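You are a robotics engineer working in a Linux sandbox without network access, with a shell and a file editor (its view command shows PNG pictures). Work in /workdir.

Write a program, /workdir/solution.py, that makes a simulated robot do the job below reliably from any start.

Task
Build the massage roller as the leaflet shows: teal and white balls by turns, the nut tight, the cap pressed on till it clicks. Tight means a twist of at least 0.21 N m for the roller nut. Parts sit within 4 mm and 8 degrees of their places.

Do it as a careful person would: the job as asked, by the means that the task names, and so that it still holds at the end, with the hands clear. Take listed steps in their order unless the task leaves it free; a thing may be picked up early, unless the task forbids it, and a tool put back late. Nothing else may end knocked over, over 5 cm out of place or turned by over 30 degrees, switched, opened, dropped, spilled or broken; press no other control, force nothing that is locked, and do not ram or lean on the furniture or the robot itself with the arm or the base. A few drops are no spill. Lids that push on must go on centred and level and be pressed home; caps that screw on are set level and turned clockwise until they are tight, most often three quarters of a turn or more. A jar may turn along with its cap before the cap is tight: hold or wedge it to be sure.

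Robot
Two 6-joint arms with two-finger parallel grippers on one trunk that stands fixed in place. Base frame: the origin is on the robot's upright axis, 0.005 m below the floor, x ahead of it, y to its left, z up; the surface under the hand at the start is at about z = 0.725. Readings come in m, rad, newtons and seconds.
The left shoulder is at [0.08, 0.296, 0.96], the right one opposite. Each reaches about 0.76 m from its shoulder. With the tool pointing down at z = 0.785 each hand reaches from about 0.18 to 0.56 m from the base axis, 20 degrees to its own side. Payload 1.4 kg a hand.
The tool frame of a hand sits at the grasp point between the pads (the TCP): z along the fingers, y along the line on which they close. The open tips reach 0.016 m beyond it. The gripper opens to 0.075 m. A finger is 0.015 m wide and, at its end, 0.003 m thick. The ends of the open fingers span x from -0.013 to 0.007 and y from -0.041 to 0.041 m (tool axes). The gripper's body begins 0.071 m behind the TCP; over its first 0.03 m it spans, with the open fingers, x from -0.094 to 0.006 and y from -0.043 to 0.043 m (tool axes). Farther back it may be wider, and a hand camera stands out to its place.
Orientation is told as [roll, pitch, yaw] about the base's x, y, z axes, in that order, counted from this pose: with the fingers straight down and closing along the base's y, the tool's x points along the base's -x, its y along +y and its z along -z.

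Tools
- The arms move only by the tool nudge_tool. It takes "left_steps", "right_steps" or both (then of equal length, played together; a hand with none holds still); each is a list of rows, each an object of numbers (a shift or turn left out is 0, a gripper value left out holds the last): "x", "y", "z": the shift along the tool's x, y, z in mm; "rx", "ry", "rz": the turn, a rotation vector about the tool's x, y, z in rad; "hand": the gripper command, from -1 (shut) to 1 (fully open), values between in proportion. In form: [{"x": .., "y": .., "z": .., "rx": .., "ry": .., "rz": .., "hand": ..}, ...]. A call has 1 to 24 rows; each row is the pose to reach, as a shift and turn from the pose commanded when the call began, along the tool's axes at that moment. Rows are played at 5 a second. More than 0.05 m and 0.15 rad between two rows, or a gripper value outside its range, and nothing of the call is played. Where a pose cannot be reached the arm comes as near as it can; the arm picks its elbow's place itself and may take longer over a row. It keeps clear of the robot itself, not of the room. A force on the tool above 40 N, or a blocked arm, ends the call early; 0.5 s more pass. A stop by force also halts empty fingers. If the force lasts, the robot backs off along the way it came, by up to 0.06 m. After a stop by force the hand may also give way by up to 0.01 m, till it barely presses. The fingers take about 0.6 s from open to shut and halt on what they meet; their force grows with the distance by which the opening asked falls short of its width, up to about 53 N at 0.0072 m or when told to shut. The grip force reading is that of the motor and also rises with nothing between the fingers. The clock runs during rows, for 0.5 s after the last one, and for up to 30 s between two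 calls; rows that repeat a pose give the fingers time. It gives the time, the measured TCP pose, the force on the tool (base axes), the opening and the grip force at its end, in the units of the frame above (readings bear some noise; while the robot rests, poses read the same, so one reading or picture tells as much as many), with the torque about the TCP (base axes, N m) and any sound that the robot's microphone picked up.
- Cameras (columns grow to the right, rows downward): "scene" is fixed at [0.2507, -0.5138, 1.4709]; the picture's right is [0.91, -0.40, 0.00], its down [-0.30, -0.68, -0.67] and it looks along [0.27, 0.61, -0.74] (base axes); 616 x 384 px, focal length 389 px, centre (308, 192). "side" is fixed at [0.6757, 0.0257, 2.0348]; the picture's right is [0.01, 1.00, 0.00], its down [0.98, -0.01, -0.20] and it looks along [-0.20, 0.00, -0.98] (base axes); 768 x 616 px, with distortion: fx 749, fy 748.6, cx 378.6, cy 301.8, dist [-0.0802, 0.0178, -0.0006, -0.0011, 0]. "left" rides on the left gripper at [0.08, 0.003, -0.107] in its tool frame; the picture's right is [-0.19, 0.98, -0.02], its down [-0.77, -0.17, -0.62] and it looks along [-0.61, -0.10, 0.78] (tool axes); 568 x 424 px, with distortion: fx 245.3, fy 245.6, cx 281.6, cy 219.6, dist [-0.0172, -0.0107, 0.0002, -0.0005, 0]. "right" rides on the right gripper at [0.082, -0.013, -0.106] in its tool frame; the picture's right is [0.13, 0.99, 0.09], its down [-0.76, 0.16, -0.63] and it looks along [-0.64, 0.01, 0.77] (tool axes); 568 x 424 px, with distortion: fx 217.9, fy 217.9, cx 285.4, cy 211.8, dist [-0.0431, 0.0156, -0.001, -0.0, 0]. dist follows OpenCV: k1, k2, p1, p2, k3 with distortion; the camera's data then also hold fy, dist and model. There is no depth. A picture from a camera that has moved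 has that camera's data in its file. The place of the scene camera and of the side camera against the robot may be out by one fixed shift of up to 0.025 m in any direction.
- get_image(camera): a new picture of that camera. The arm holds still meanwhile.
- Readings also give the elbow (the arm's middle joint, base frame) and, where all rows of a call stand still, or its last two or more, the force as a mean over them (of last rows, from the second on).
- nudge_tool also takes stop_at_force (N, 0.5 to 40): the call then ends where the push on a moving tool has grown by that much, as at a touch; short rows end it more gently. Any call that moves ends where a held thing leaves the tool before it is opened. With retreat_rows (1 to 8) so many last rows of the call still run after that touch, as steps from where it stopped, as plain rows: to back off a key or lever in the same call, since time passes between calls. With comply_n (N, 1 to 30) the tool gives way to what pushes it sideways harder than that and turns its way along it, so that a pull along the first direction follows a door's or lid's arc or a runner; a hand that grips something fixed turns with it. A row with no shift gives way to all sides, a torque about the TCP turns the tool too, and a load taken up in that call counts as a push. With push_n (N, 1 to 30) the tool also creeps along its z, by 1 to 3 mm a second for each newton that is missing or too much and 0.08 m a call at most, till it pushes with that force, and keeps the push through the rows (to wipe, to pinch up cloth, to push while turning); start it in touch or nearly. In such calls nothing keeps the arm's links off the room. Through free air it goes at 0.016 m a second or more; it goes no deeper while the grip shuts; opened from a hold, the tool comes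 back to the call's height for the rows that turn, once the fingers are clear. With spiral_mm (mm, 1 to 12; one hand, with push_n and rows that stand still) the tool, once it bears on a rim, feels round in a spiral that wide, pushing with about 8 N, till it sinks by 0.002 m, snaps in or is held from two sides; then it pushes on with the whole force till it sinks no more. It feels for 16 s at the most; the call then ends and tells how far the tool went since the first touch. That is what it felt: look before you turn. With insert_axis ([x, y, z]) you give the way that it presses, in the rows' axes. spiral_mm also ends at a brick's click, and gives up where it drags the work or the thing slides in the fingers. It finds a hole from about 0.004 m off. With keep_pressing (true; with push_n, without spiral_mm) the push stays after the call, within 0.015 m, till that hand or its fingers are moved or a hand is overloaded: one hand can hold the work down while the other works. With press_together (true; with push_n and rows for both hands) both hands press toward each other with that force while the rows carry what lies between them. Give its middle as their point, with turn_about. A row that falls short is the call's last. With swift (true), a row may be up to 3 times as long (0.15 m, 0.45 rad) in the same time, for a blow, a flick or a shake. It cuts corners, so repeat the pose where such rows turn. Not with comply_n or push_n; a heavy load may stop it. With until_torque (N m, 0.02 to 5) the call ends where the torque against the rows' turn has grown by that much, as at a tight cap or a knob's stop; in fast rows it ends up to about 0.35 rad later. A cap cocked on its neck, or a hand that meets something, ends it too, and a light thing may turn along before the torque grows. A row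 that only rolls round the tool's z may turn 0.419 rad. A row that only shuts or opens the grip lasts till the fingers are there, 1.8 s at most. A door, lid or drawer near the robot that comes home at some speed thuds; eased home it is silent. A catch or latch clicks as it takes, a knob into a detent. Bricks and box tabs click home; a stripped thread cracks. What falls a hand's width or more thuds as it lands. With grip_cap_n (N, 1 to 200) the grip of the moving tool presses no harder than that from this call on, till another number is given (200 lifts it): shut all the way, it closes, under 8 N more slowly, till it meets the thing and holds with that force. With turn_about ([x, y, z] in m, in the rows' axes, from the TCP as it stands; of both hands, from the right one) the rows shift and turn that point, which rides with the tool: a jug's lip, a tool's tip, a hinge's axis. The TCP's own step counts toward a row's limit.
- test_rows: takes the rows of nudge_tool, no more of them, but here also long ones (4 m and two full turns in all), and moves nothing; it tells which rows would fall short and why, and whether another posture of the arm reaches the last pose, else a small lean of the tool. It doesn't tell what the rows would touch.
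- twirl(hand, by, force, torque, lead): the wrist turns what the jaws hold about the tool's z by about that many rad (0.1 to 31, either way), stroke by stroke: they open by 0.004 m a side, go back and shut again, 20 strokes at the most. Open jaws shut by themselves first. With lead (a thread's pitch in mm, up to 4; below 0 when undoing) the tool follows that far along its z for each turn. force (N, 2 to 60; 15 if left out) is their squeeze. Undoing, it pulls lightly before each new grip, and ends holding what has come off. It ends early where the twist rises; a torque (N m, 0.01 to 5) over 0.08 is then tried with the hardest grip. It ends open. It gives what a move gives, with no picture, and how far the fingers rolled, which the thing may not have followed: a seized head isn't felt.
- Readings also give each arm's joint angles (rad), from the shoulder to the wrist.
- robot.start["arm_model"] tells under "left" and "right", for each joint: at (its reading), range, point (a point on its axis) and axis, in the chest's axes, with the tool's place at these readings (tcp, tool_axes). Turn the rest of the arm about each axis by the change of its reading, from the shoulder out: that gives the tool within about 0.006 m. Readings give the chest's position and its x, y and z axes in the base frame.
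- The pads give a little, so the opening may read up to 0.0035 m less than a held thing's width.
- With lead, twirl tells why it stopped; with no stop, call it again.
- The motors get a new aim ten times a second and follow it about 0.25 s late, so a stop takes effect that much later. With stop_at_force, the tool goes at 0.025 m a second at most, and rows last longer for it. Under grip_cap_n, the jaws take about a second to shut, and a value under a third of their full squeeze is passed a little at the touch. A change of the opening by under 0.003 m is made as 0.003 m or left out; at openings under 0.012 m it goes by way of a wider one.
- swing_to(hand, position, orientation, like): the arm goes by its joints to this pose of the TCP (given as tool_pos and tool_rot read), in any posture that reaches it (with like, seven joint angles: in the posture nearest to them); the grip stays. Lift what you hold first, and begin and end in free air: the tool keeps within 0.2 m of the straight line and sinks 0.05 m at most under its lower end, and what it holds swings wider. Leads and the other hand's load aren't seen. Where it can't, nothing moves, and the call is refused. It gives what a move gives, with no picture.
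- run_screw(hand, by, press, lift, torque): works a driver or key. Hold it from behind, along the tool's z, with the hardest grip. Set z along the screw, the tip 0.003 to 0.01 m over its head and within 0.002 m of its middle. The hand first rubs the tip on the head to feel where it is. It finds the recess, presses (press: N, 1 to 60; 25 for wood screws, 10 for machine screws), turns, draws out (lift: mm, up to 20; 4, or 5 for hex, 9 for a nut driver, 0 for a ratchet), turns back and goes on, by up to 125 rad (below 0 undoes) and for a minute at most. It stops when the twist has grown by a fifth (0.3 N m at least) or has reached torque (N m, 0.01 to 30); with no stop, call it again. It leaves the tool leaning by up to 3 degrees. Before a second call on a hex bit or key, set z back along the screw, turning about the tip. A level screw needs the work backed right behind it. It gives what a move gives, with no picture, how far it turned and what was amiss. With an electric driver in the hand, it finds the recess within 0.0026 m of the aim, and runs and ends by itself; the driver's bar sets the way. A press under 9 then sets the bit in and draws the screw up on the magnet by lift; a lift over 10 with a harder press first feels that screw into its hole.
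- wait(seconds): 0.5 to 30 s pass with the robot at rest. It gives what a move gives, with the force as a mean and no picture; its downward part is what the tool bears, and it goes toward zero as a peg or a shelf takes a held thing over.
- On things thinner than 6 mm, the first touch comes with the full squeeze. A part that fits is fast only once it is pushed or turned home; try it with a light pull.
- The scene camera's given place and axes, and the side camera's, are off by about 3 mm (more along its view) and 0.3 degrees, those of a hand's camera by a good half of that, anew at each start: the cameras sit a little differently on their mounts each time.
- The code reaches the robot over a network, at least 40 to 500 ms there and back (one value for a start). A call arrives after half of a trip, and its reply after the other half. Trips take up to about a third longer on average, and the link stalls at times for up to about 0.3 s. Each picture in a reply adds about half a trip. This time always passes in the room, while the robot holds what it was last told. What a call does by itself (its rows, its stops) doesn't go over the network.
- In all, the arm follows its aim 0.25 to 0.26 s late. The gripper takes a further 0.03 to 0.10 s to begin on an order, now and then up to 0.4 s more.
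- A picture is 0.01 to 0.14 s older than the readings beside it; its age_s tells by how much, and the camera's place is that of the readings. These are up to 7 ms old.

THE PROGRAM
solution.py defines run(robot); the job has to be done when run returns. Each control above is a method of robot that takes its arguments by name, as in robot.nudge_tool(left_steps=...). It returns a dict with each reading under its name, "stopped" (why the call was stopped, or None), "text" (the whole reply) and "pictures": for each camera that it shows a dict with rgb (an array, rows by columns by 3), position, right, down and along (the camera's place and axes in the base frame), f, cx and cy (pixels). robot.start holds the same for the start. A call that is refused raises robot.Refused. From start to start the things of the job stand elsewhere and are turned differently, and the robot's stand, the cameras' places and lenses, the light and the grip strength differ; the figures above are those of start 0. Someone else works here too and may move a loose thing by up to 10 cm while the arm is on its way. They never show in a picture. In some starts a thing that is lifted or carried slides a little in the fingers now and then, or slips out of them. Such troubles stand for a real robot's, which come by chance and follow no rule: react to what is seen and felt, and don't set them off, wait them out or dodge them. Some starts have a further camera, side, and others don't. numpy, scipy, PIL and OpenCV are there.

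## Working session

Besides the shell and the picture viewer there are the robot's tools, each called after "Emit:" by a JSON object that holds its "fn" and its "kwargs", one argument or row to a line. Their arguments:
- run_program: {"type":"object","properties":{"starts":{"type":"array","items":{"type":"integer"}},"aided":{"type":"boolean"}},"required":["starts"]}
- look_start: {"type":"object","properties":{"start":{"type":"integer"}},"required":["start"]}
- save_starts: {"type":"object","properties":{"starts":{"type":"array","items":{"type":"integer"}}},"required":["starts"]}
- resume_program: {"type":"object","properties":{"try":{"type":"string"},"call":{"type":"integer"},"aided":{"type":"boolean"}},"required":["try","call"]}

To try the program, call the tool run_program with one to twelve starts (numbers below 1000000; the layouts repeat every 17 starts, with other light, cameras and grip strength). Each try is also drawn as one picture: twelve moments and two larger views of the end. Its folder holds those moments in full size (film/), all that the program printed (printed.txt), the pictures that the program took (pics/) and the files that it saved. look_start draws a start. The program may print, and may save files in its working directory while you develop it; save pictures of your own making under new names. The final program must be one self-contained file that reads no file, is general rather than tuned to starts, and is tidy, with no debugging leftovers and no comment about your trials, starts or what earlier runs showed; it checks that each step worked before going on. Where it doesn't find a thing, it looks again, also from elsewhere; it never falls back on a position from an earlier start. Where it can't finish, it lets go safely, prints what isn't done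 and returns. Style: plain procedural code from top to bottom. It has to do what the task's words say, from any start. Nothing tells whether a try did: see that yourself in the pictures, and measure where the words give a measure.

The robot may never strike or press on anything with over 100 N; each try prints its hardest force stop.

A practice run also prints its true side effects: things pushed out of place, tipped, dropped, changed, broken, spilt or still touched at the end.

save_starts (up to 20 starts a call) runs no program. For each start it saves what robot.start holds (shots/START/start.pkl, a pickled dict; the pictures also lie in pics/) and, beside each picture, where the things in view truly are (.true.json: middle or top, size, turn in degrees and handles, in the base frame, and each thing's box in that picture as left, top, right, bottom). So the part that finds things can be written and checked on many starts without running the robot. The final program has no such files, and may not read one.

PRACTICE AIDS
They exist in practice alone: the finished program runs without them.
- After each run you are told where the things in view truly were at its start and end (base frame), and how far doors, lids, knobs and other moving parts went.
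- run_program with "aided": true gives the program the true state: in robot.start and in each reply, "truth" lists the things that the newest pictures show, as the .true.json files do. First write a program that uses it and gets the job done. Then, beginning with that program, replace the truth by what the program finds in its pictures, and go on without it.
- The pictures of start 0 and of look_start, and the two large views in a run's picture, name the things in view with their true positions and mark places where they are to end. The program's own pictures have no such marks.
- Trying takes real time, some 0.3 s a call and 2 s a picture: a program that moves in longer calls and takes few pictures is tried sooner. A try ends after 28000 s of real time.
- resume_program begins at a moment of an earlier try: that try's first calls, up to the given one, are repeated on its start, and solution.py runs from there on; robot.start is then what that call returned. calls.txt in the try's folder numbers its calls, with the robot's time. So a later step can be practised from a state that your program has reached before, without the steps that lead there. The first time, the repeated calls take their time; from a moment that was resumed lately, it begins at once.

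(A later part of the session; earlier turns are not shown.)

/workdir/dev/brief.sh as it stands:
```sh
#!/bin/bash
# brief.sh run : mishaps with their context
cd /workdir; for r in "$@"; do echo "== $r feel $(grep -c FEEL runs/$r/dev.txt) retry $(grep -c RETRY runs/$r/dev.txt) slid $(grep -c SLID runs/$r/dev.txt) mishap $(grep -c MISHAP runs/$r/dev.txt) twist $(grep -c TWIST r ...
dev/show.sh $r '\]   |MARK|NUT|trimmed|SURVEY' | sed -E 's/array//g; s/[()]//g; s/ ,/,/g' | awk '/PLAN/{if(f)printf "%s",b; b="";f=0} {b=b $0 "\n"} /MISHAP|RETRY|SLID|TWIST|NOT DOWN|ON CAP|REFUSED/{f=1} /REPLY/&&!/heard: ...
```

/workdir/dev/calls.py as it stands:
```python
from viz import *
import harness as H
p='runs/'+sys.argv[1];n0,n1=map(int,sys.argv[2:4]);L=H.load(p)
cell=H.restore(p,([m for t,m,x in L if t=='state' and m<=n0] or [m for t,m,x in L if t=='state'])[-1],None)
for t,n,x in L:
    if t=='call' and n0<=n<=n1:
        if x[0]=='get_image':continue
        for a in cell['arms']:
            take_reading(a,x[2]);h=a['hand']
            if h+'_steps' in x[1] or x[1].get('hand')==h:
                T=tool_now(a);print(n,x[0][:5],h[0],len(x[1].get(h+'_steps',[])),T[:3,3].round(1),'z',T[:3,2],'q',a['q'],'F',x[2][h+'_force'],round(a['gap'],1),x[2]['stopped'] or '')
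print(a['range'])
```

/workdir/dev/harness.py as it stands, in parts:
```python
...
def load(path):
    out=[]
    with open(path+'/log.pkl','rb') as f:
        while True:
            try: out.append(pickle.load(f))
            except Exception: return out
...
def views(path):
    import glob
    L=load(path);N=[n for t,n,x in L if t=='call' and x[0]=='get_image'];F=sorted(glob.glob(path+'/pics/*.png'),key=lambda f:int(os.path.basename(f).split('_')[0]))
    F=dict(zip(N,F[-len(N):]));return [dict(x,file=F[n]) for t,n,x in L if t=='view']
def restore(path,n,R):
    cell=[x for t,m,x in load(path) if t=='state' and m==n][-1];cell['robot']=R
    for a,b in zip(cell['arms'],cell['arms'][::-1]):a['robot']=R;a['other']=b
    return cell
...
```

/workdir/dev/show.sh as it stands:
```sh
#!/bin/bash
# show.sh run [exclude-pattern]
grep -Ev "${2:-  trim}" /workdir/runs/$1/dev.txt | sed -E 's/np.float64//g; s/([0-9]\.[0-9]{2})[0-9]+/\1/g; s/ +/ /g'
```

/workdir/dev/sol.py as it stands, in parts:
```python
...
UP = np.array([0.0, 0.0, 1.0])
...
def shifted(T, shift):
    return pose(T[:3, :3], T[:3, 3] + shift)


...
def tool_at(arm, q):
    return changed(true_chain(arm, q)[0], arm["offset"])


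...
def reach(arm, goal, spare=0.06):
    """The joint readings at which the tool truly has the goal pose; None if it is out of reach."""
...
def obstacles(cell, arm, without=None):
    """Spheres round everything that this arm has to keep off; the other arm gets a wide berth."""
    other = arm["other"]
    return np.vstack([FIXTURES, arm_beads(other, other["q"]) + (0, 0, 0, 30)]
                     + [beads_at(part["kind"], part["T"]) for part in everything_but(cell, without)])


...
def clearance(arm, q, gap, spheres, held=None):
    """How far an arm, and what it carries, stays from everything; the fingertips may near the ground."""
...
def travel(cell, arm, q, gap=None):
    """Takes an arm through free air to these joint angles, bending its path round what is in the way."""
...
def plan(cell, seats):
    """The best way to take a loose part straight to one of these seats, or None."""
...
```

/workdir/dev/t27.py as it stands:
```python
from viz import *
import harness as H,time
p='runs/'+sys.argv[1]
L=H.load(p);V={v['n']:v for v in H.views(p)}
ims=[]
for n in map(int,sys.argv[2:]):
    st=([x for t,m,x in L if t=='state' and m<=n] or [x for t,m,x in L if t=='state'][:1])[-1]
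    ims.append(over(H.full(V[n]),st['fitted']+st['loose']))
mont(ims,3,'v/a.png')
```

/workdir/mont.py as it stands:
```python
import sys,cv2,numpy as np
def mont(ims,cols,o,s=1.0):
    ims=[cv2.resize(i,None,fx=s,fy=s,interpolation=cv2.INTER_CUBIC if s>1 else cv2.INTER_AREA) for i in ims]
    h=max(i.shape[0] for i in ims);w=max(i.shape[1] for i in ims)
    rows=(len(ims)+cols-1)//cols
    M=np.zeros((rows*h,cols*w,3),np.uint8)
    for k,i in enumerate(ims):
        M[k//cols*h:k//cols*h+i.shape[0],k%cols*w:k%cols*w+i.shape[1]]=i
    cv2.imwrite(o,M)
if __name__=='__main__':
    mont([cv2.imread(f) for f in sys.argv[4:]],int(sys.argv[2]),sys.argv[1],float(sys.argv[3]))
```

```bash
cd /workdir && cat > dev/t64.py <<'E'
import json,glob,os,numpy as np,pickle
np.set_printoptions(suppress=True,precision=0,linewidth=200)
def things(s):
    best=max((json.load(open(f))['things'] for f in glob.glob(f'shots/{s}/pics/*.true.json')),key=len)
    return np.array([t['centre'] for t in best])*1000
S=sorted(int(os.path.basename(p)) for p in glob.glob('shots/*'))
for s in S:
    if s<17:continue
    a,b=things(s%17),things(s)
    if len(a)!=len(b):print(s,len(a),len(b));continue
    A,B=a[:,0]+1j*a[:,1],b[:,0]+1j*b[:,1];r=((B-B.mean())*(A-A.mean()).conj()).sum();r/=abs(r)
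    st=pickle.load(open(f'shots/{s}/start.pkl','rb'))
    print(s,s%17,'turn %.0f'%np.degrees(np.angle(r)),'resid %.0f'%abs(B-B.mean()-r*(A-A.mean())).max(),'mean',b.mean(0),'was',a.mean(0),'hands',np.array(st['left_tool_pos'])*1e3,np.array(st['right_tool_pos'])*1e3)
E
python dev/t64.py
```

```text
100 15 turn 0 resid 0 mean [460.  50. 757.] was [460.  50. 746.] hands [ 284.  177. 1004.] [ 283. -434.  958.]
101 16 turn 0 resid 0 mean [413. 167. 754.] was [413. 167. 744.] hands [300. 343. 992.] [269. -11. 960.]
102 0 turn 0 resid 0 mean [460.  70. 748.] was [460.  70. 754.] hands [321. 232. 984.] [323. -78. 954.]
103 1 turn -0 resid 1 mean [448.  31. 758.] was [495. -21. 741.] hands [342. 198. 962.] [ 311. -116.  962.]
104 2 turn 0 resid 1 mean [452.  77. 760.] was [498.  23. 750.] hands [255. 472. 962.] [ 300. -142.  996.]
105 3 turn 0 resid 0 mean [466. -58. 754.] was [466. -58. 744.] hands [323.  83. 959.] [ 343. -194.  958.]
106 4 turn 0 resid 1 mean [503. -59. 752.] was [503. -59. 741.] hands [305. 139. 984.] [ 298. -147. 1007.]
107 5 turn 0 resid 0 mean [397. -40. 754.] was [397. -40. 750.] hands [317.  98. 960.] [ 292. -161. 1002.]
108 6 turn 0 resid 0 mean [426.  26. 754.] was [426.  26. 742.] hands [306. 133. 958.] [ 264. -463. 1013.]
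109 7 turn 0 resid 1 mean [459.  40. 755.] was [459.  40. 755.] hands [ 292.  159. 1009.] [319. -97. 958.]
110 8 turn -45 resid 1 mean [467.   4. 754.] was [420.  30. 752.] hands [310. 118. 958.] [ 354. -171.  958.]
111 9 turn 0 resid 0 mean [454. 145. 754.] was [454. 145. 743.] hands [327. 296. 989.] [ 311. -367.  957.]
112 10 turn 0 resid 0 mean [396.  27. 760.] was [396.  27. 742.] hands [324. 223. 960.] [267. -37. 965.]
113 11 turn 0 resid 0 mean [456.   1. 755.] was [456.   1. 757.] hands [307. 131. 959.] [ 313. -113.  960.]
114 12 turn 0 resid 0 mean [467.  96. 756.] was [467.  96. 748.] hands [295. 265. 960.] [ 307. -377.  954.]
115 13 turn 0 resid 1 mean [436.   0. 760.] was [436.   0. 741.] hands [270. 449. 989.] [ 308. -126.  964.]
116 14 turn 0 resid 0 mean [441.  71. 743.] was [441.  71. 744.] hands [327. 224. 947.] [268. -53. 976.]
117 15 turn 0 resid 0 mean [460.  50. 746.] was [460.  50. 746.] hands [384. 204. 949.] [321. -78. 950.]
118 16 turn 0 resid 0 mean [413. 167. 746.] was [413. 167. 744.] hands [329. 305. 949.] [269.  -4. 952.]
119 0 turn 0 resid 0 mean [460.  70. 756.] was [460.  70. 754.] hands [ 288.  169. 1011.] [ 285. -424.  980.]
```

Emit:
{"fn": "save_starts", "kwargs": {
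  "starts": [120,121,122,123,124,125,126,127,128,129,130,131,132,133,134,135,136,144,161,178]
}}

```text
shots/120: start.pkl, pics/000_scene.true.json, pics/000_right.true.json, pics/000_left.true.json, pics/000_side.true.json
shots/121: start.pkl, pics/000_scene.true.json, pics/000_right.true.json, pics/000_left.true.json, pics/000_side.true.json
shots/122: start.pkl, pics/000_scene.true.json, pics/000_right.true.json, pics/000_left.true.json, pics/000_side.true.json
shots/123: start.pkl, pics/000_scene.true.json, pics/000_right.true.json, pics/000_left.true.json, pics/000_side.true.json
shots/124: start.pkl, pics/000_scene.true.json, pics/000_right.true.json, pics/000_left.true.json, pics/000_side.true.json
shots/125: start.pkl, pics/000_scene.true.json, pics/000_right.true.json, pics/000_left.true.json, pics/000_side.true.json
shots/126: start.pkl, pics/000_scene.true.json, pics/000_right.true.json, pics/000_left.true.json, pics/000_side.true.json
shots/127: start.pkl, pics/000_scene.true.json, pics/000_right.true.json, pics/000_left.true.json, pics/000_side.true.json
shots/128: start.pkl, pics/000_scene.true.json, pics/000_right.true.json, pics/000_left.true.json, pics/000_side.true.json
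shots/129: start.pkl, pics/000_scene.true.json, pics/000_right.true.json, pics/000_left.true.json, pics/000_side.true.json
shots/130: start.pkl, pics/000_scene.true.json, pics/000_right.true.json, pics/000_left.true.json, pics/000_side.true.json
shots/131: start.pkl, pics/000_scene.true.json, pics/000_right.true.json, pics/000_left.true.json, pics/000_side.true.json
shots/132: start.pkl, pics/000_scene.true.json, pics/000_right.true.json, pics/000_left.true.json, pics/000_side.true.json
shots/133: start.pkl, pics/000_scene.true.json, pics/000_right.true.json, pics/000_left.true.json, pics/000_side.true.json
shots/134: start.pkl, pics/000_scene.true.json, pics/000_right.true.json, pics/000_left.true.json, pics/000_side.true.json
shots/135: start.pkl, pics/000_scene.true.json, pics/000_right.true.json, pics/000_left.true.json, pics/000_side.true.json
shots/136: start.pkl, pics/000_scene.true.json, pics/000_right.true.json, pics/000_left.true.json, pics/000_side.true.json
shots/144: start.pkl, pics/000_scene.true.json, pics/000_right.true.json, pics/000_left.true.json, pics/000_side.true.json
shots/161: start.pkl, pics/000_scene.true.json, pics/000_right.true.json, pics/000_left.true.json, pics/000_side.true.json
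shots/178: start.pkl, pics/000_scene.true.json, pics/000_right.true.json, pics/000_left.true.json, pics/000_side.true.json
```

```bash
cd /workdir && python dev/t64.py | tail -20 | sed 's/hands.*//' | awk '{ if ($4!=0 || $8!=$12) print}'; python dev/calls.py 025_start22 402 414 | cut -c1-200; grep SURVEY runs/025_start22/dev.txt | head -1 | sed -E 's/np.float64//g; s/[() ]//g' | cut -c1-700
```

```text
144 8 turn 0 resid 1 mean [469. -21. 755.] was [420.  30. 752.] 
161 8 turn 0 resid 1 mean [469. -21. 756.] was [420.  30. 752.] 
402 nudge r 3 [ 16.3  16.6 125.2] z [ 0.17  0.19 -0.97] q [ 0.51  0.85  1.12  0.96  1.46 -0.27] F [-4.4, -2.2, 1.2] 27.2 
403 nudge r 3 [ 16.2  16.7 125.5] z [ 0.17  0.19 -0.97] q [ 0.51  0.84  1.12  0.96  1.46 -0.27] F [-0.9, 0.9, 0.8] 35.2 
404 nudge r 11 [ 15.9  15.8 194.3] z [ 0.17  0.19 -0.97] q [ 0.5   0.84  0.87  1.23  1.46 -0.28] F [-11.4, -6.7, -4.4] 35.2 
407 nudge l 18 [-157.4  479.9  201.4] z [-0. -0. -1.] q [-0.28  0.09  1.94  1.16  1.55 -0.78] F [-1.5, -0.3, 1.8] 75.0 
408 swing l 0 [-156.9  479.7  201.4] z [-0.   -0.01 -1.  ] q [-0.28  0.09  1.94  1.15  1.55 -0.78] F [0.6, 0.1, 1.1] 75.0 
409 nudge r 24 [-171.9 -320.2  199. ] z [ 0. -0. -1.] q [-0.29  0.1   1.94  1.13  1.56 -0.79] F [7.3, 0.2, 1.3] 35.2 
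410 swing r 0 [-171.4 -319.8  198.9] z [ 0. -0. -1.] q [-0.28  0.1   1.94  1.13  1.56 -0.79] F [0.2, 0.4, 0.0] 35.2 
411 nudge l 24 [ -37.9 -106.8  125.7] z [ 0.55 -0.36 -0.75] q [0.98 1.03 0.91 0.55 1.82 0.17] F [-1.9, 5.2, 2.3] 44.8 
412 nudge l 8 [-135.7 -156.1   68. ] z [ 0.4  -0.41 -0.82] q [1.13 1.14 0.87 0.58 1.74 0.3 ] F [-4.6, 7.6, 1.4] 45.0 
414 nudge l 8 [-135.8 -149.3   46. ] z [ 0.4  -0.39 -0.83] q [1.13 1.16 0.91 0.54 1.75 0.3 ] F [-0.3, -1.0, 2.9] 45.0 
[[-2.58 -1.54  0.03 -1.54  0.03 -2.06]
 [ 3.02  2.06  3.05  1.54  3.11  2.06]]
[3996]SURVEY1320['di',83,-155,15,1.0,0.69,'te',-133,29,14,1.0,0.85,'te',-19,109,15,1.0,0.85,'te',-17,295,6,1.0,0.83,'te',-71,-135,15,1.0,0.83,'te',-57,-183,15,1.0,0.79,'te',-221,269,6,0.2,0.78,'wh',-134,-155,14,1.0,0.84,'wh',-130,145,14,1.0,0.8,'wh',-43,184,14,1.0,0.79,'wh',-202,-57,6,1.0,0.67,'wh',-223,-136,6,1.0,0.67,'wh',-90,-313,6,0.1,0.68,'ca',32,-204,9,1.0,0.78,'wa',-13,-229,4,1.0,0.8,'nu',-2,-154,11,1.0,0.75,'ro',110,70,53,1.0,0.71,'ro',75,183,53,1.0,0.67,'ro',108,200,53,1.0,0.67,'ro',82,132,53,1.0,0.63]
```

```bash
cd /workdir && cat > dev/t65.py <<'E'
from viz import *
import harness as H,sol,time
sol.note=lambda *a:None
cell=H.restore('runs/025_start22',410,None)
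way=plan(cell,cell['seats']);arm=way['arm']
def follow(arm,path,*a,**k):
    sp=obstacles(cell,arm)
    for q0,q1 in zip([arm['q']]+path,path):
        print(tool_at(arm,q1)[:3,3].round(),np.round([clearance(arm,q,75,sp) for q in np.linspace(q0,q1,5)[1:]]))
sol.follow=follow
t=time.time();travel(cell, arm, reach(arm, shifted(way["tool"], 50 * UP), 0.02),45);print(time.time()-t)
E
python dev/t65.py | tail -18
```

```text
[ 16. 248. 173.] [40. 40. 40. 40.]
[ 20. 219. 168.] [40. 40. 40. 40.]
[ 23. 190. 163.] [40. 40. 40. 40.]
[ 22. 161. 157.] [40. 40. 40. 40.]
[ 20. 131. 151.] [40. 40. 40. 40.]
[ 15. 102. 145.] [40. 40. 40. 36.]
[  8.  72. 139.] [29. 23. 19. 17.]
[ -1.  43. 132.] [10.  2. -5.  0.]
[-12.  15. 124.] [7. 6. 4. 2.]
[-25. -13. 117.] [5. 3. 3. 3.]
[-41. -40. 109.] [ -5. -11.  -4.   2.]
[-58. -66. 101.] [-2. -4.  0.  2.]
[-77. -91.  92.] [10. 18. 25. 33.]
[ -98. -115.   84.] [40. 40. 40. 40.]
[-121. -138.   75.] [-0.  1.  3.  4.]
[-133. -149.   71.] [ 4.  0. -3. -7.]
[-137. -152.   70.] [ -8.  -9. -10. -11.]
0.21762967109680176
```

```bash
cd /workdir && dev/brief.sh 025_start23 | head -24; grep SURVEY runs/025_start23/dev.txt | sed -E 's/np.float64//g; s/[() ]//g' | sed -E "s/\['di.*'nu'/ /" | cut -c1-200
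```

```text
== 025_start23 feel 0 retry 0 slid 0 mishap 12 twist 0 oncap 0 [519 1392] MARK part cpu 517
[79 183] PLAN 'right', 'rod', [107.04, 114.64, 53.11], 1.0, [-20.7, -20.7, 66. ], [1.05, 0.31, 0.63, 5., 1.57]
[82 196] pick 50 0.56 [-0.49 -0.15 -0.06] 62 True
[84 199] pick 28 0.51 [0.72 0.42 0.14] 83 True
[86 202] pick 0 0.62 [-0.15 0.06 -0.04] 67 True
[87 204] gap 6.6 [ 1.65 1.13 -1.16]
[93 219] MISHAP
[94 225] SET DOWN False
[95 227] REPLY nudge_tool heard: thud
[164 394] PLAN 'left', 'rod', [103.4, 151.53, 53.29], 1.0, [20.7, 20.7, 66. ], [ 1.2, -0.16, -0.94, 5., 6.86]
[167 401] pick 50 0.31 [ 1.04 -0.92 0.2 ] 0 True
[168 404] MISHAP
[235 570] PLAN None
[235 570] MISHAP
[264 627] PLAN None
[264 627] MISHAP
[293 715] PLAN None
[293 715] MISHAP
[322 805] PLAN 'left', 'rod', [ 64.6, 105.86, 5.14], 6.12e-17, [ -0.55, -0.84, 0., -104.12, 42.21, 3.9 ], [-1.35, 0., 9., 0., 8.6 ]
[324 840] pick 50 0.28 [-0.64 -1.02 -0.07] 127 True
[325 843] MISHAP
[356 908] PLAN None
[356 908] MISHAP
[383 993] PLAN None
[3983]SURVEY1320 ,-6,-133,11,1.0,0.57,'ro',107,115,53,1.0,0.61,'ro',82,236,53,1.0,0.6,'ro',103,152,53,1.0,0.53,'ro',78,148,54,1.0,0.53]
[125291]SURVEY1219 ,-6,-133,11,1.0,0.57,'ro',103,152,53,1.0,0.54,'ro',78,148,54,1.0,0.5,'ro',94,153,53,1.0,0.43]
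[199468]SURVEY1318 ,-6,-133,11,1.0,0.59,'ro',103,151,53,1.0,0.54,'ro',-162,197,-4,0.0,0.52]
[264627]SURVEY1317 ,-6,-133,11,1.0,0.56,'ro',150,-166,-5,0.0,0.52]
[293715]SURVEY1317 ,-6,-133,11,1.0,0.55,'ro',151,-179,-6,0.0,0.51]
[322805]SURVEY1317 ,-6,-133,11,1.0,0.6,'ro',65,106,5,0.0,0.57]
[356908]SURVEY1317 ,-6,-133,11,1.0,0.57,'ro',-162,197,-4,0.0,0.52]
[383993]SURVEY1217 ,-6,-133,11,1.0,0.59,'ro',151,-196,-7,0.0,0.49]
[4121079]SURVEY1317 ,-6,-133,11,1.0,0.6,'ro',-162,197,-4,0.0,0.51]
[4391164]SURVEY1217 ,-6,-133,11,1.0,0.54,'ro',65,105,5,0.0,0.55]
[4901303]SURVEY1317 ,-6,-133,11,1.0,0.59,'ro',151,-174,-6,0.0,0.55]
[5191392]SURVEY1317 ,-6,-133,11,1.0,0.62,'ro',150,-151,-6,0.0,0.51]
[5481480]SURVEY1317 ,-6,-133,11,1.0,0.57,'ro',-162,196,-4,0.0,0.51]
```

```bash
cd /workdir && awk -F'[][ ]' '$2>=87 && $2<=97' runs/025_start23/dev.txt | cut -c1-200; python dev/calls.py 025_start23 87 97 | cut -c1-150 | head -8; python dev/t27.py 025_start23 86 92 93 167 169 171 2>&1 | tail -1; python - <<'E'
import sys;sys.path.insert(0,'dev')
import harness as H
print([(v['n'],v['camera'][0],v['score']) for v in H.views('runs/025_start23') if 80<v['n']<200])
E
```

```text
[87 204] gap 6.6 [ 1.65  1.13 -1.16]
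[93 219]   held 0.6170516209035705 [-0.29  0.81  1.06 -2.14  6.5   0.86] wide 0.009667725473958222 [-0. -0.  1. -2.  2. -0.] [305, 91]
[93 219]   base 0.26047354156286395 [-3.73  0.14] 41
[93 219] MISHAP
[94 225] SET DOWN False
[95 227] REPLY nudge_tool heard: thud
87 nudge r 3 [106.4 113.8  99.5] z [ 0.83  0.27 -0.49] q [ 0.74  1.07  1.1  -0.03  1.93  0.22] F [-0.9, -0.3, 0.3] 6.6 
88 nudge r 11 [107.6 112.9 170.8] z [ 0.83  0.27 -0.49] q [0.73 0.98 1.   0.17 1.93 0.21] F [-1.3, -2.2, -4.8] 6.6 
89 nudge r 24 [ -6.7  -2.9 186.1] z [ 0.74  0.55 -0.38] q [ 0.62  0.31  2.18 -0.52  1.55 -0.01] F [6.8, 6.4, -0.3] 6.6 
90 nudge r 5 [ -8.9  -4.4 186.1] z [ 0.74  0.56 -0.37] q [ 0.62  0.3   2.2  -0.54  1.54 -0.01] F [6.2, 5.2, -1.6] 6.6 
91 nudge l 16 [-136.   115.7  186.4] z [ 0.38 -0.52 -0.77] q [ 0.46 -0.07  2.23  0.41  1.24 -0.41] F [6.7, -0.8, 1.8] 75.0 
94 nudge l 16 [-184.7  391.   200.2] z [-0. -0. -1.] q [-0.23  0.13  1.87  1.22  1.57 -0.74] F [-5.1, -2.7, -2.3] 75.0 
95 nudge r 4 [-14.2  -7.6 177.7] z [ 0.73  0.56 -0.39] q [ 0.62  0.3   2.22 -0.53  1.54 -0.01] F [-3.4, -2.8, -1.2] 16.6 
96 nudge r 9 [-14.4  -8.8 214.3] z [ 0.73  0.55 -0.4 ] q [ 0.61  0.21  2.15 -0.36  1.54 -0.01] F [-0.9, -0.8, -5.0] 16.6 
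KeyError: 169
[(82, 'r', 62), (84, 'r', 83), (86, 'r', 67), (92, 'l', 305), (93, 'r', 91), (100, 'l', 370), (102, 'l', 224), (104, 'l', 247), (106, 'l', 415), (108, 'l', 183), (110, 'l', 286), (114, 'r', 425), (116, 'r', 324), (118, 'r', 466), (120, 'r', 295), (122, 'r', 349), (125, 's', 281), (128, 'r', 103), (130, 'r', 103), (132, 'r', 89), (138, 'l', 282), (139, 'r', 165), (141, 'l', 278), (142, 'r', 181), (144, 'l', 291), (145, 'r', 177), (152, 'l', 260), (153, 'r', 176), (159, 'l', 287), (160, 'r', 190), (167, 'l', 0), (172, 'l', 384), (174, 'l', 235), (176, 'l', 259), (178, 'l', 488), (180, 'l', 231), (182, 'l', 300), (186, 'r', 434), (188, 'r', 271), (190, 'r', 297), (192, 'r', 440), (194, 'r', 319), (196, 'r', 387), (199, 's', 277)]
```

```bash
cd /workdir && grep "  base" runs/025_start23/dev.txt | cut -c1-70 | head -8; python dev/t27.py 025_start23 86 92 93 167 178 186 2>&1 | tail -1
```

```text
[39 83]   base 0.5513155706548487 [ 0.1  -0.15] 0
[53 141]   base 0.43495087351864276 [-0.45 -0.71] 5
[56 145]   base 0.4743925510844555 [-0.1   0.04] -16
[60 150]   base 0.4624060402639992 [-0.32 -0.2 ] 19
[75 170]   base 0.45081813990462405 [-0.14  0.04] -3
[93 219]   base 0.26047354156286395 [-3.73  0.14] 41
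[125 291]   base 0.5546188762778212 [-3.64  2.05] 58
[139 355]   base 0.5464168999770779 [-3.47  2.24] 60
```

View /workdir/v/a.png

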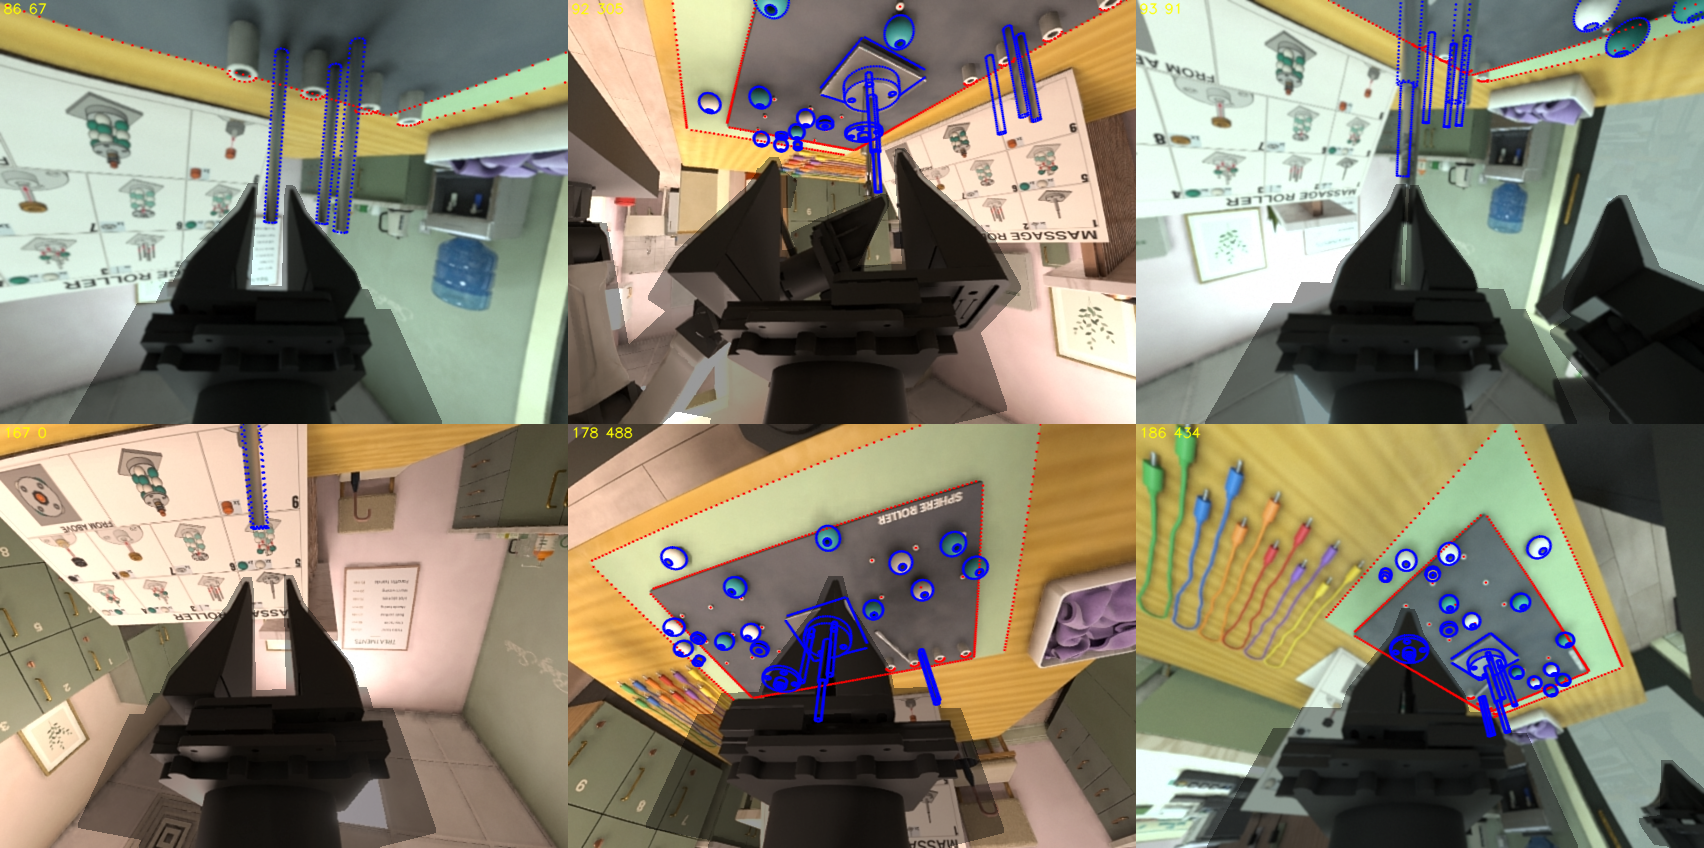

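```bash
cd /workdir && awk -F'[][ ]' '$2>=439 && $2<=470' runs/025_start23/dev.txt | grep -v "SURVEY\|trim" | sed -E 's/np.float64|array//g; s/ +/ /g'| cut -c1-170; python dev/calls.py 025_start23 440 462 | cut -c1-150 | grep -v swing| sed -E 's/q \[[^]]*\]//'; sed -i "s/'runs\/025_start22',410/'runs\/025_start22',410/" dev/t65.py; python dev/t27.py 025_start23 324 2>&1 | tail -1
```

```text
[439 1164] base 0.5453982058416333 [-3.38 2.11] 57
[439 1164] MARK part cpu 414
[439 1164] PLAN ('right', 'rod', ([ 64.9 , 105.48, 4.82]), (6.123233995736766e-17), ([ -0.36, -0.93, 0. , -142.72, 1.07, 3.9 ]), ([-1.05, 0. , 9. , 0. , 12.41]))
[442 1203] pick 50 0.41887623992437933 [-1.15 -1.22 -0.16] 113 True
[444 1206] pick 28 0.4839257929024176 [-0.49 -0.71 -0.1 ] 98 True
[449 1214] pick 0 0.44894068846235957 [-0.65 -0.49 -0.13] 86 True
[450 1216] gap 6.5 [ 0.68 -1.27 0.38]
[451 1220] SET DOWN [ -0.36 -0.93 0. -142.72 1.07 3.9 ]
[455 1230] sink [-142.44 2.61 10.38] 0.4 [ -9. 17. 12. -24. -19. -7.]
[456 1231] sink [-144.97 0.45 4.71] 0.1 [-1. 15. -2. -6. -3. -0.]
[457 1233] sink [-145.59 0.51 3.9 ] 1.1 [-1. 19. -1. -6. -2. -0.]
[459 1238] MISHAP
440 nudge r 24 [ 61.5  51.3 145.3] z [ 0.51  0.27 -0.82]  F [0.8, 1.5, 2.0] 22.9 
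441 nudge r 8 [19.6 84.1 63.9] z [ 0.44  0.22 -0.87]  F [2.0, 0.3, 2.4] 22.9 
443 nudge r 8 [17.8 81.2 39.6] z [ 0.44  0.21 -0.87]  F [1.8, 0.6, 2.9] 22.9 
445 nudge r 8 [16.5 80.7 18.2] z [ 0.44  0.21 -0.87]  F [0.6, 1.1, 4.6] 22.9 
446 nudge r 5 [17.5 80.7 18.9] z [ 0.44  0.21 -0.87]  F [-2.4, -2.0, 2.2] 22.9 
447 nudge r 5 [22.8 87.8 21.7] z [ 0.45  0.25 -0.86]  F [0.2, 1.4, -0.2] 22.9 
448 nudge r 5 [17.9 83.3 19.5] z [ 0.44  0.23 -0.87]  F [0.6, 0.8, -0.8] 22.9 
450 nudge r 3 [18.3 82.9 19.5] z [ 0.44  0.23 -0.87]  F [-0.2, -0.5, -0.6] 6.5 
451 nudge r 11 [19.2 82.4 90.3] z [ 0.44  0.23 -0.87]  F [-1.1, -0.6, -4.6] 6.3 
452 nudge r 24 [-161.2  -42.6   52.9] z [ 0.17  0.46 -0.87]  F [4.6, 4.4, -2.7] 6.3 
453 nudge r 2 [-161.1  -42.6   52.9] z [ 0.17  0.46 -0.87]  F [4.1, 5.2, -2.7] 6.3 
455 nudge r 10 [-158.5  -41.2   25.1] z [ 0.17  0.46 -0.87]  F [0.3, 1.2, 2.3] 6.3 
456 nudge r 3 [-160.8  -43.1   20.2] z [ 0.16  0.45 -0.88]  F [-0.7, -1.7, 2.7] 6.3 
457 nudge r 3 [-161.3  -43.1   19.4] z [ 0.16  0.45 -0.88]  F [-1.6, -1.3, 2.8] 6.5 
458 nudge r 3 [-161.1  -42.9   19.7] z [ 0.16  0.45 -0.88]  F [0.4, 0.2, 1.0] 20.4 
459 nudge r 15 [-161.2  -43.9  128.3] z [ 0.16  0.45 -0.88]  F [-1.1, 0.9, -4.9] 20.4 
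460 nudge r 20 [-176.3 -404.1  200.6] z [ 0.  0. -1.]  F [0.7, 1.2, -4.1] 20.4 
462 nudge l 14 [-24.5 247.5 206.6] z [ 0.05 -0.09 -0.99]  F [-7.5, 2.5, -2.4] 0.0 
[[-2.58 -1.54  0.03 -1.54  0.03 -2.06]
 [ 3.02  2.06  3.05  1.54  3.11  2.06]]
```

```bash
cd /workdir && dev/brief.sh 025_start11 025_start13 025_start14 025_start15 025_start20 025_start29 025_start7 | grep -v "pick 28\|pick 0\|gap\|SITS" | sed -E 's/ +/ /g' | cut -c1-140
```

```text
== 025_start11 feel 2 retry 2 slid 1 mishap 0 twist 0 oncap 0 [1038 1963] MARK part cpu 144
[74 178] PLAN 'left', 'rod', [93.82, 72.63, 53.41], 1.0, [-20.7, -20.7, 66. ], [ 1.05, -0.31, -0.47, 5., 1.44]
[76 185] pick 50 0.77 [ 0.92 -1.57 0.17] 27 True
[95 215] SLID 0.58 0.45 [ 6.2 -0.1 -6.66 0. -0.03 -0. ]
[103 225] entered [-1.71 1.63 -6.5 ]
[464 920] PLAN 'left', 'white ball', [ -55.19, -151.37, 14.83], 1.0, [ 20.7, -20.7, 69.4], [ 0.6, -1.1, -0.79, 48., 3.06]
[467 931] pick 50 0.69 [-0.27 0.62 -0.06] 181 False
[502 986] FEEL [ 25.77 -24.04 117.8 ]
[504 992] RETRY [ 28.16 -26.65 117.58] [ 23.36 -21.25 119.08]
[524 1017] FEEL [ 19.97 -19.27 118.45]
[527 1024] RETRY [ 22.95 -22.26 117.61] [ 20.51 -19.13 118.99]
[543 1042] entered [-0.91 2.46 -6.52]
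== 025_start13 feel 0 retry 0 slid 0 mishap 1 twist 0 oncap 0 [999 1904] MARK part cpu 177
[337 662] PLAN 'left', 'white ball', [-25.12, 215.08, 14.45], 1.0, [-20.7, 20.7, 69.4], [ 0.45, -0.47, -0.79, 12., 2.07]
[339 673] pick 50 0.01 [-0.16 -0.08 -0.01] 184 False
[340 676] MISHAP
[371 740] no view look_from_above
== 025_start14 feel 2 retry 2 slid 0 mishap 0 twist 0 oncap 0 [1011 1703] MARK part cpu 141
[113 223] PLAN 'left', 'rod', [111.79, 228.63, 52.93], 1.0, [20.7, 20.7, 66. ], [ 1.2, -0.16, -0.94, 5., 1.79]
[116 230] pick 50 0.71 [ 2.5 -1.16 0.47] 35 True
[142 268] FEEL [26.05 17.54 29.63]
[152 281] entered [21.87 -9.72 -6.57]
[152 281] RETRY [42.5 10.62 21.88] [20.62 20.34 28.45]
[164 292] entered [ 0.12 0.58 -5.97]
[566 973] PLAN 'left', 'teal ball', [-30.73, -93.47, 14.61], 1.0, [ 20.7, -20.7, 96.7], [ 0.45, 0., -0.79, 24., 2.59]
[569 985] pick 50 0.78 [ 0.34 -0.14 0.02] 156 True
[598 1026] FEEL [ 18.1 -18.01 118.7 ]
[600 1032] RETRY [ 20.3 -20.24 118.23] [ 16.71 -18.09 118.87]
[622 1053] entered [-3.97 2.32 -8.01]
== 025_start15 feel 4 retry 3 slid 2 mishap 1 twist 0 oncap 0 [1083 1925] MARK part cpu 163
[114 234] PLAN 'left', 'rod', [100.32, 225.28, 52.87], 1.0, [20.7, 20.7, 66. ], [ 0.75, -1.26, -1.41, 5., 4.68]
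[116 239] pick 50 0.47 [ 0.04 -0.28 0.02] 203 True
[126 259] SLID 0.67 0.59 [-3.88 -0.22 -1.31 0. 0. -0. ]
[137 271] entered [-0.36 0.02 -8.71]
[186 361] PLAN 'left', 'teal ball', [-136.41, -137.38, 14.92], 1.0, [-20.7, 20.7, 42.1], [ 0.6, -1.41, -0.79, 30., 2.4 ]
[189 376] pick 50 0.69 [-0.22 1.11 -0.11] 132 True
[216 415] FEEL [-16.11 17.87 118.46]
[218 420] RETRY [-14.03 16.4 118.45] [-18.97 18.97 118.95]
[235 439] entered [-5.2 3.18 -9.56]
[318 600] PLAN 'right', 'white ball', [-149.73, -201.47, 14.54], 1.0, [20.7, 20.7, 42.1], [ 0.6, -0.63, 0.79, 78., 4.08]
[320 608] pick 50 0.73 [-0.23 0.24 -0.03] 124 False
[343 644] FEEL [ 22.01 21.44 118.7 ]
[346 651] RETRY [ 25.89 24.79 118.24] [ 19.81 20.46 118.98]
[370 677] entered [-2.7 -2.34 -4.96]
[612 1094] PLAN 'left', 'teal ball', [-63.4, 116.2, 14.56], 1.0, [ 20.7, -20.7, 96.7], [ 0.6, -0.63, -0.79, 24., 2.89]
[614 1099] pick 50 0.80 [-0.02 0.33 -0.02] 197 True
[639 1140] FEEL [ 18.26 -15.57 118.36]
[642 1146] RETRY [ 22.05 -19.08 117.85] [ 16.59 -16.94 118.93]
[658 1162] entered [-2.66 2.65 -7.69]
[668 1182] PLAN 'right', 'white ball', [-29.04, 151.63, 14.46], 1.0, [20.7, 20.7, 96.7], [ 0.75, 0.16, 0.79, 24., 3.33]
[671 1192] pick 50 0.62 [-0.16 0.1 -0.02] 144 False
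[681 1210] SLID 0.55 0.46 [-3.57 0.58 2.77 -0. -0. -0. ]
[694 1223] entered [-1.2 -0.82 -4.65]
[704 1243] PLAN 'right', 'disc', [ 86.66, -221.19, 14.39], 1.0, [ 0., 0., 125.], [ 0.6, -1.41, 0.16, 5., 2.97]
[706 1248] pick 50 0.12 [-0.22 -1.67 -0.02] 49 False
[707 1250] MISHAP
== 025_start20 feel 1 retry 1 slid 0 mishap 0 twist 0 oncap 0 [947 1634] MARK part cpu 139
[282 544] PLAN 'right', 'white ball', [ -66.35, -150.2, 14.89], 1.0, [20.7, 20.7, 42.1], [ 0.45, -0.63, 0.79, 78., 3.58]
[284 551] pick 50 0.80 [-0.5 0.62 -0.06] 171 True
[303 579] FEEL [ 21.1 19.97 119.85]
[305 585] RETRY [ 24.89 20.2 119.73] [ 20.49 20.2 119. ]
[318 597] entered [-3.48 -2.42 -7.6 ]
== 025_start29 feel 9 retry 6 slid 2 mishap 0 twist 0 oncap 0 [1100 1798] MARK part cpu 135
[325 574] PLAN 'right', 'teal ball', [-151.79, 98.16, 14.57], 1.0, [-20.7, -20.7, 69.4], [ 0.6, 0.79, 0.79, 18., 2.07]
[328 585] pick 50 0.78 [-0.53 -0.62 -0.08] 137 True
[338 603] SLID 0.80 0.64 [-2.33 0.55 2.05 0. -0. 0. ]
[351 618] entered [-1.37 -3.53 -7.74]
[361 638] PLAN 'left', 'white ball', [-125.61, 167.45, 14.75], 1.0, [-20.7, 20.7, 69.4], [ 0.45, -0.16, -0.79, 30., 2.37]
[363 646] pick 50 0.81 [-0.51 0.17 -0.04] 201 True
[389 680] FEEL [-20.23 18.96 117.87]
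[391 685] RETRY [-17.38 15.29 117.8 ] [-20.16 18.92 118.97]
[414 707] entered [ -3.37 3.76 -10.26]
[468 794] PLAN 'right', 'teal ball', [-79.49, -73.3, 14.66], 1.0, [20.7, 20.7, 69.4], [ 0.75, 0.63, 0.79, 54., 3.44]
[470 800] pick 50 0.75 [-0.6 -0.13 -0.07] 222 True
[496 842] FEEL [ 21.63 21.73 119.67]
[499 849] RETRY [ 24.98 24.29 119.35] [ 21.12 20.4 119. ]
[511 862] FEEL [ 20.26 21.25 118.64]
[514 869] RETRY [ 23.46 23.71 118.68] [ 21.03 20.31 118.96]
[527 883] FEEL [ 22.03 23.36 118.76]
[530 890] RETRY [ 24.67 25.45 117.94] [ 20.85 19.98 118.95]
[536 894] SLID 0.76 0.50 [-3.1 -0.53 4.19 -0. 0. -0. ]
[543 902] FEEL [ 24.56 22.49 119.34]
[546 908] RETRY [ 29.21 26.06 118.32] [ 20.58 20.09 118.96]
[566 929] entered [ 0.69 -1.08 -7.66]
[622 1020] PLAN 'left', 'teal ball', [-69.96, 106.24, 14.76], 1.0, [ 20.7, -20.7, 96.7], [ 0.45, -0.16, -0.79, 24., 2.16]
[624 1026] pick 50 0.79 [-0.1 -0.24 -0. ] 217 True
[654 1069] FEEL [ 23.51 -23.01 117.47]
[656 1074] RETRY [ 26.53 -24.92 117.38] [ 23.18 -22.23 118.97]
[669 1084] entered [-2.53 1.67 -5.56]
== 025_start7 feel 1 retry 2 slid 0 mishap 1 twist 0 oncap 0 [1031 1810] MARK part cpu 177
[224 420] PLAN 'right', 'white ball', [-102.87, -147.03, 14.65], 1.0, [-20.7, -20.7, 42.1], [ 0.6, 1.26, 0.79, 30., 2.66]
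[226 431] pick 50 0.09 [ 0.84 -3.44 -0.28] 232 False
[227 433] MISHAP
[286 567] PLAN 'left', 'teal ball', [-47.9, 225.21, 14.45], 1.0, [ 20.7, -20.7, 42.1], [ 0.45, 0., -0.79, 78., 3.6 ]
[288 576] pick 50 0.78 [-0.21 -0.05 -0.02] 168 True
[305 601] entered [-0.85 1.1 -3.51]
[305 601] RETRY [ 19.9 -19.32 115.49] [ 20.75 -20.43 119. ]
[328 625] entered [-3.08 2.69 -8.28]
[588 1075] PLAN 'left', 'teal ball', [-38.37, 129.73, 14.59], 1.0, [ 20.7, -20.7, 96.7], [ 0.45, 1.1, -0.79, 24., 2.37]
[590 1082] pick 50 0.81 [-0.11 -0.16 -0.01] 198 True
[626 1134] FEEL [ 19.36 -17.21 117.36]
[629 1141] RETRY [ 20.24 -18.57 116.93] [ 15.55 -17.3 118.87]
[647 1158] entered [ -4.41 3.82 -11.25]
```

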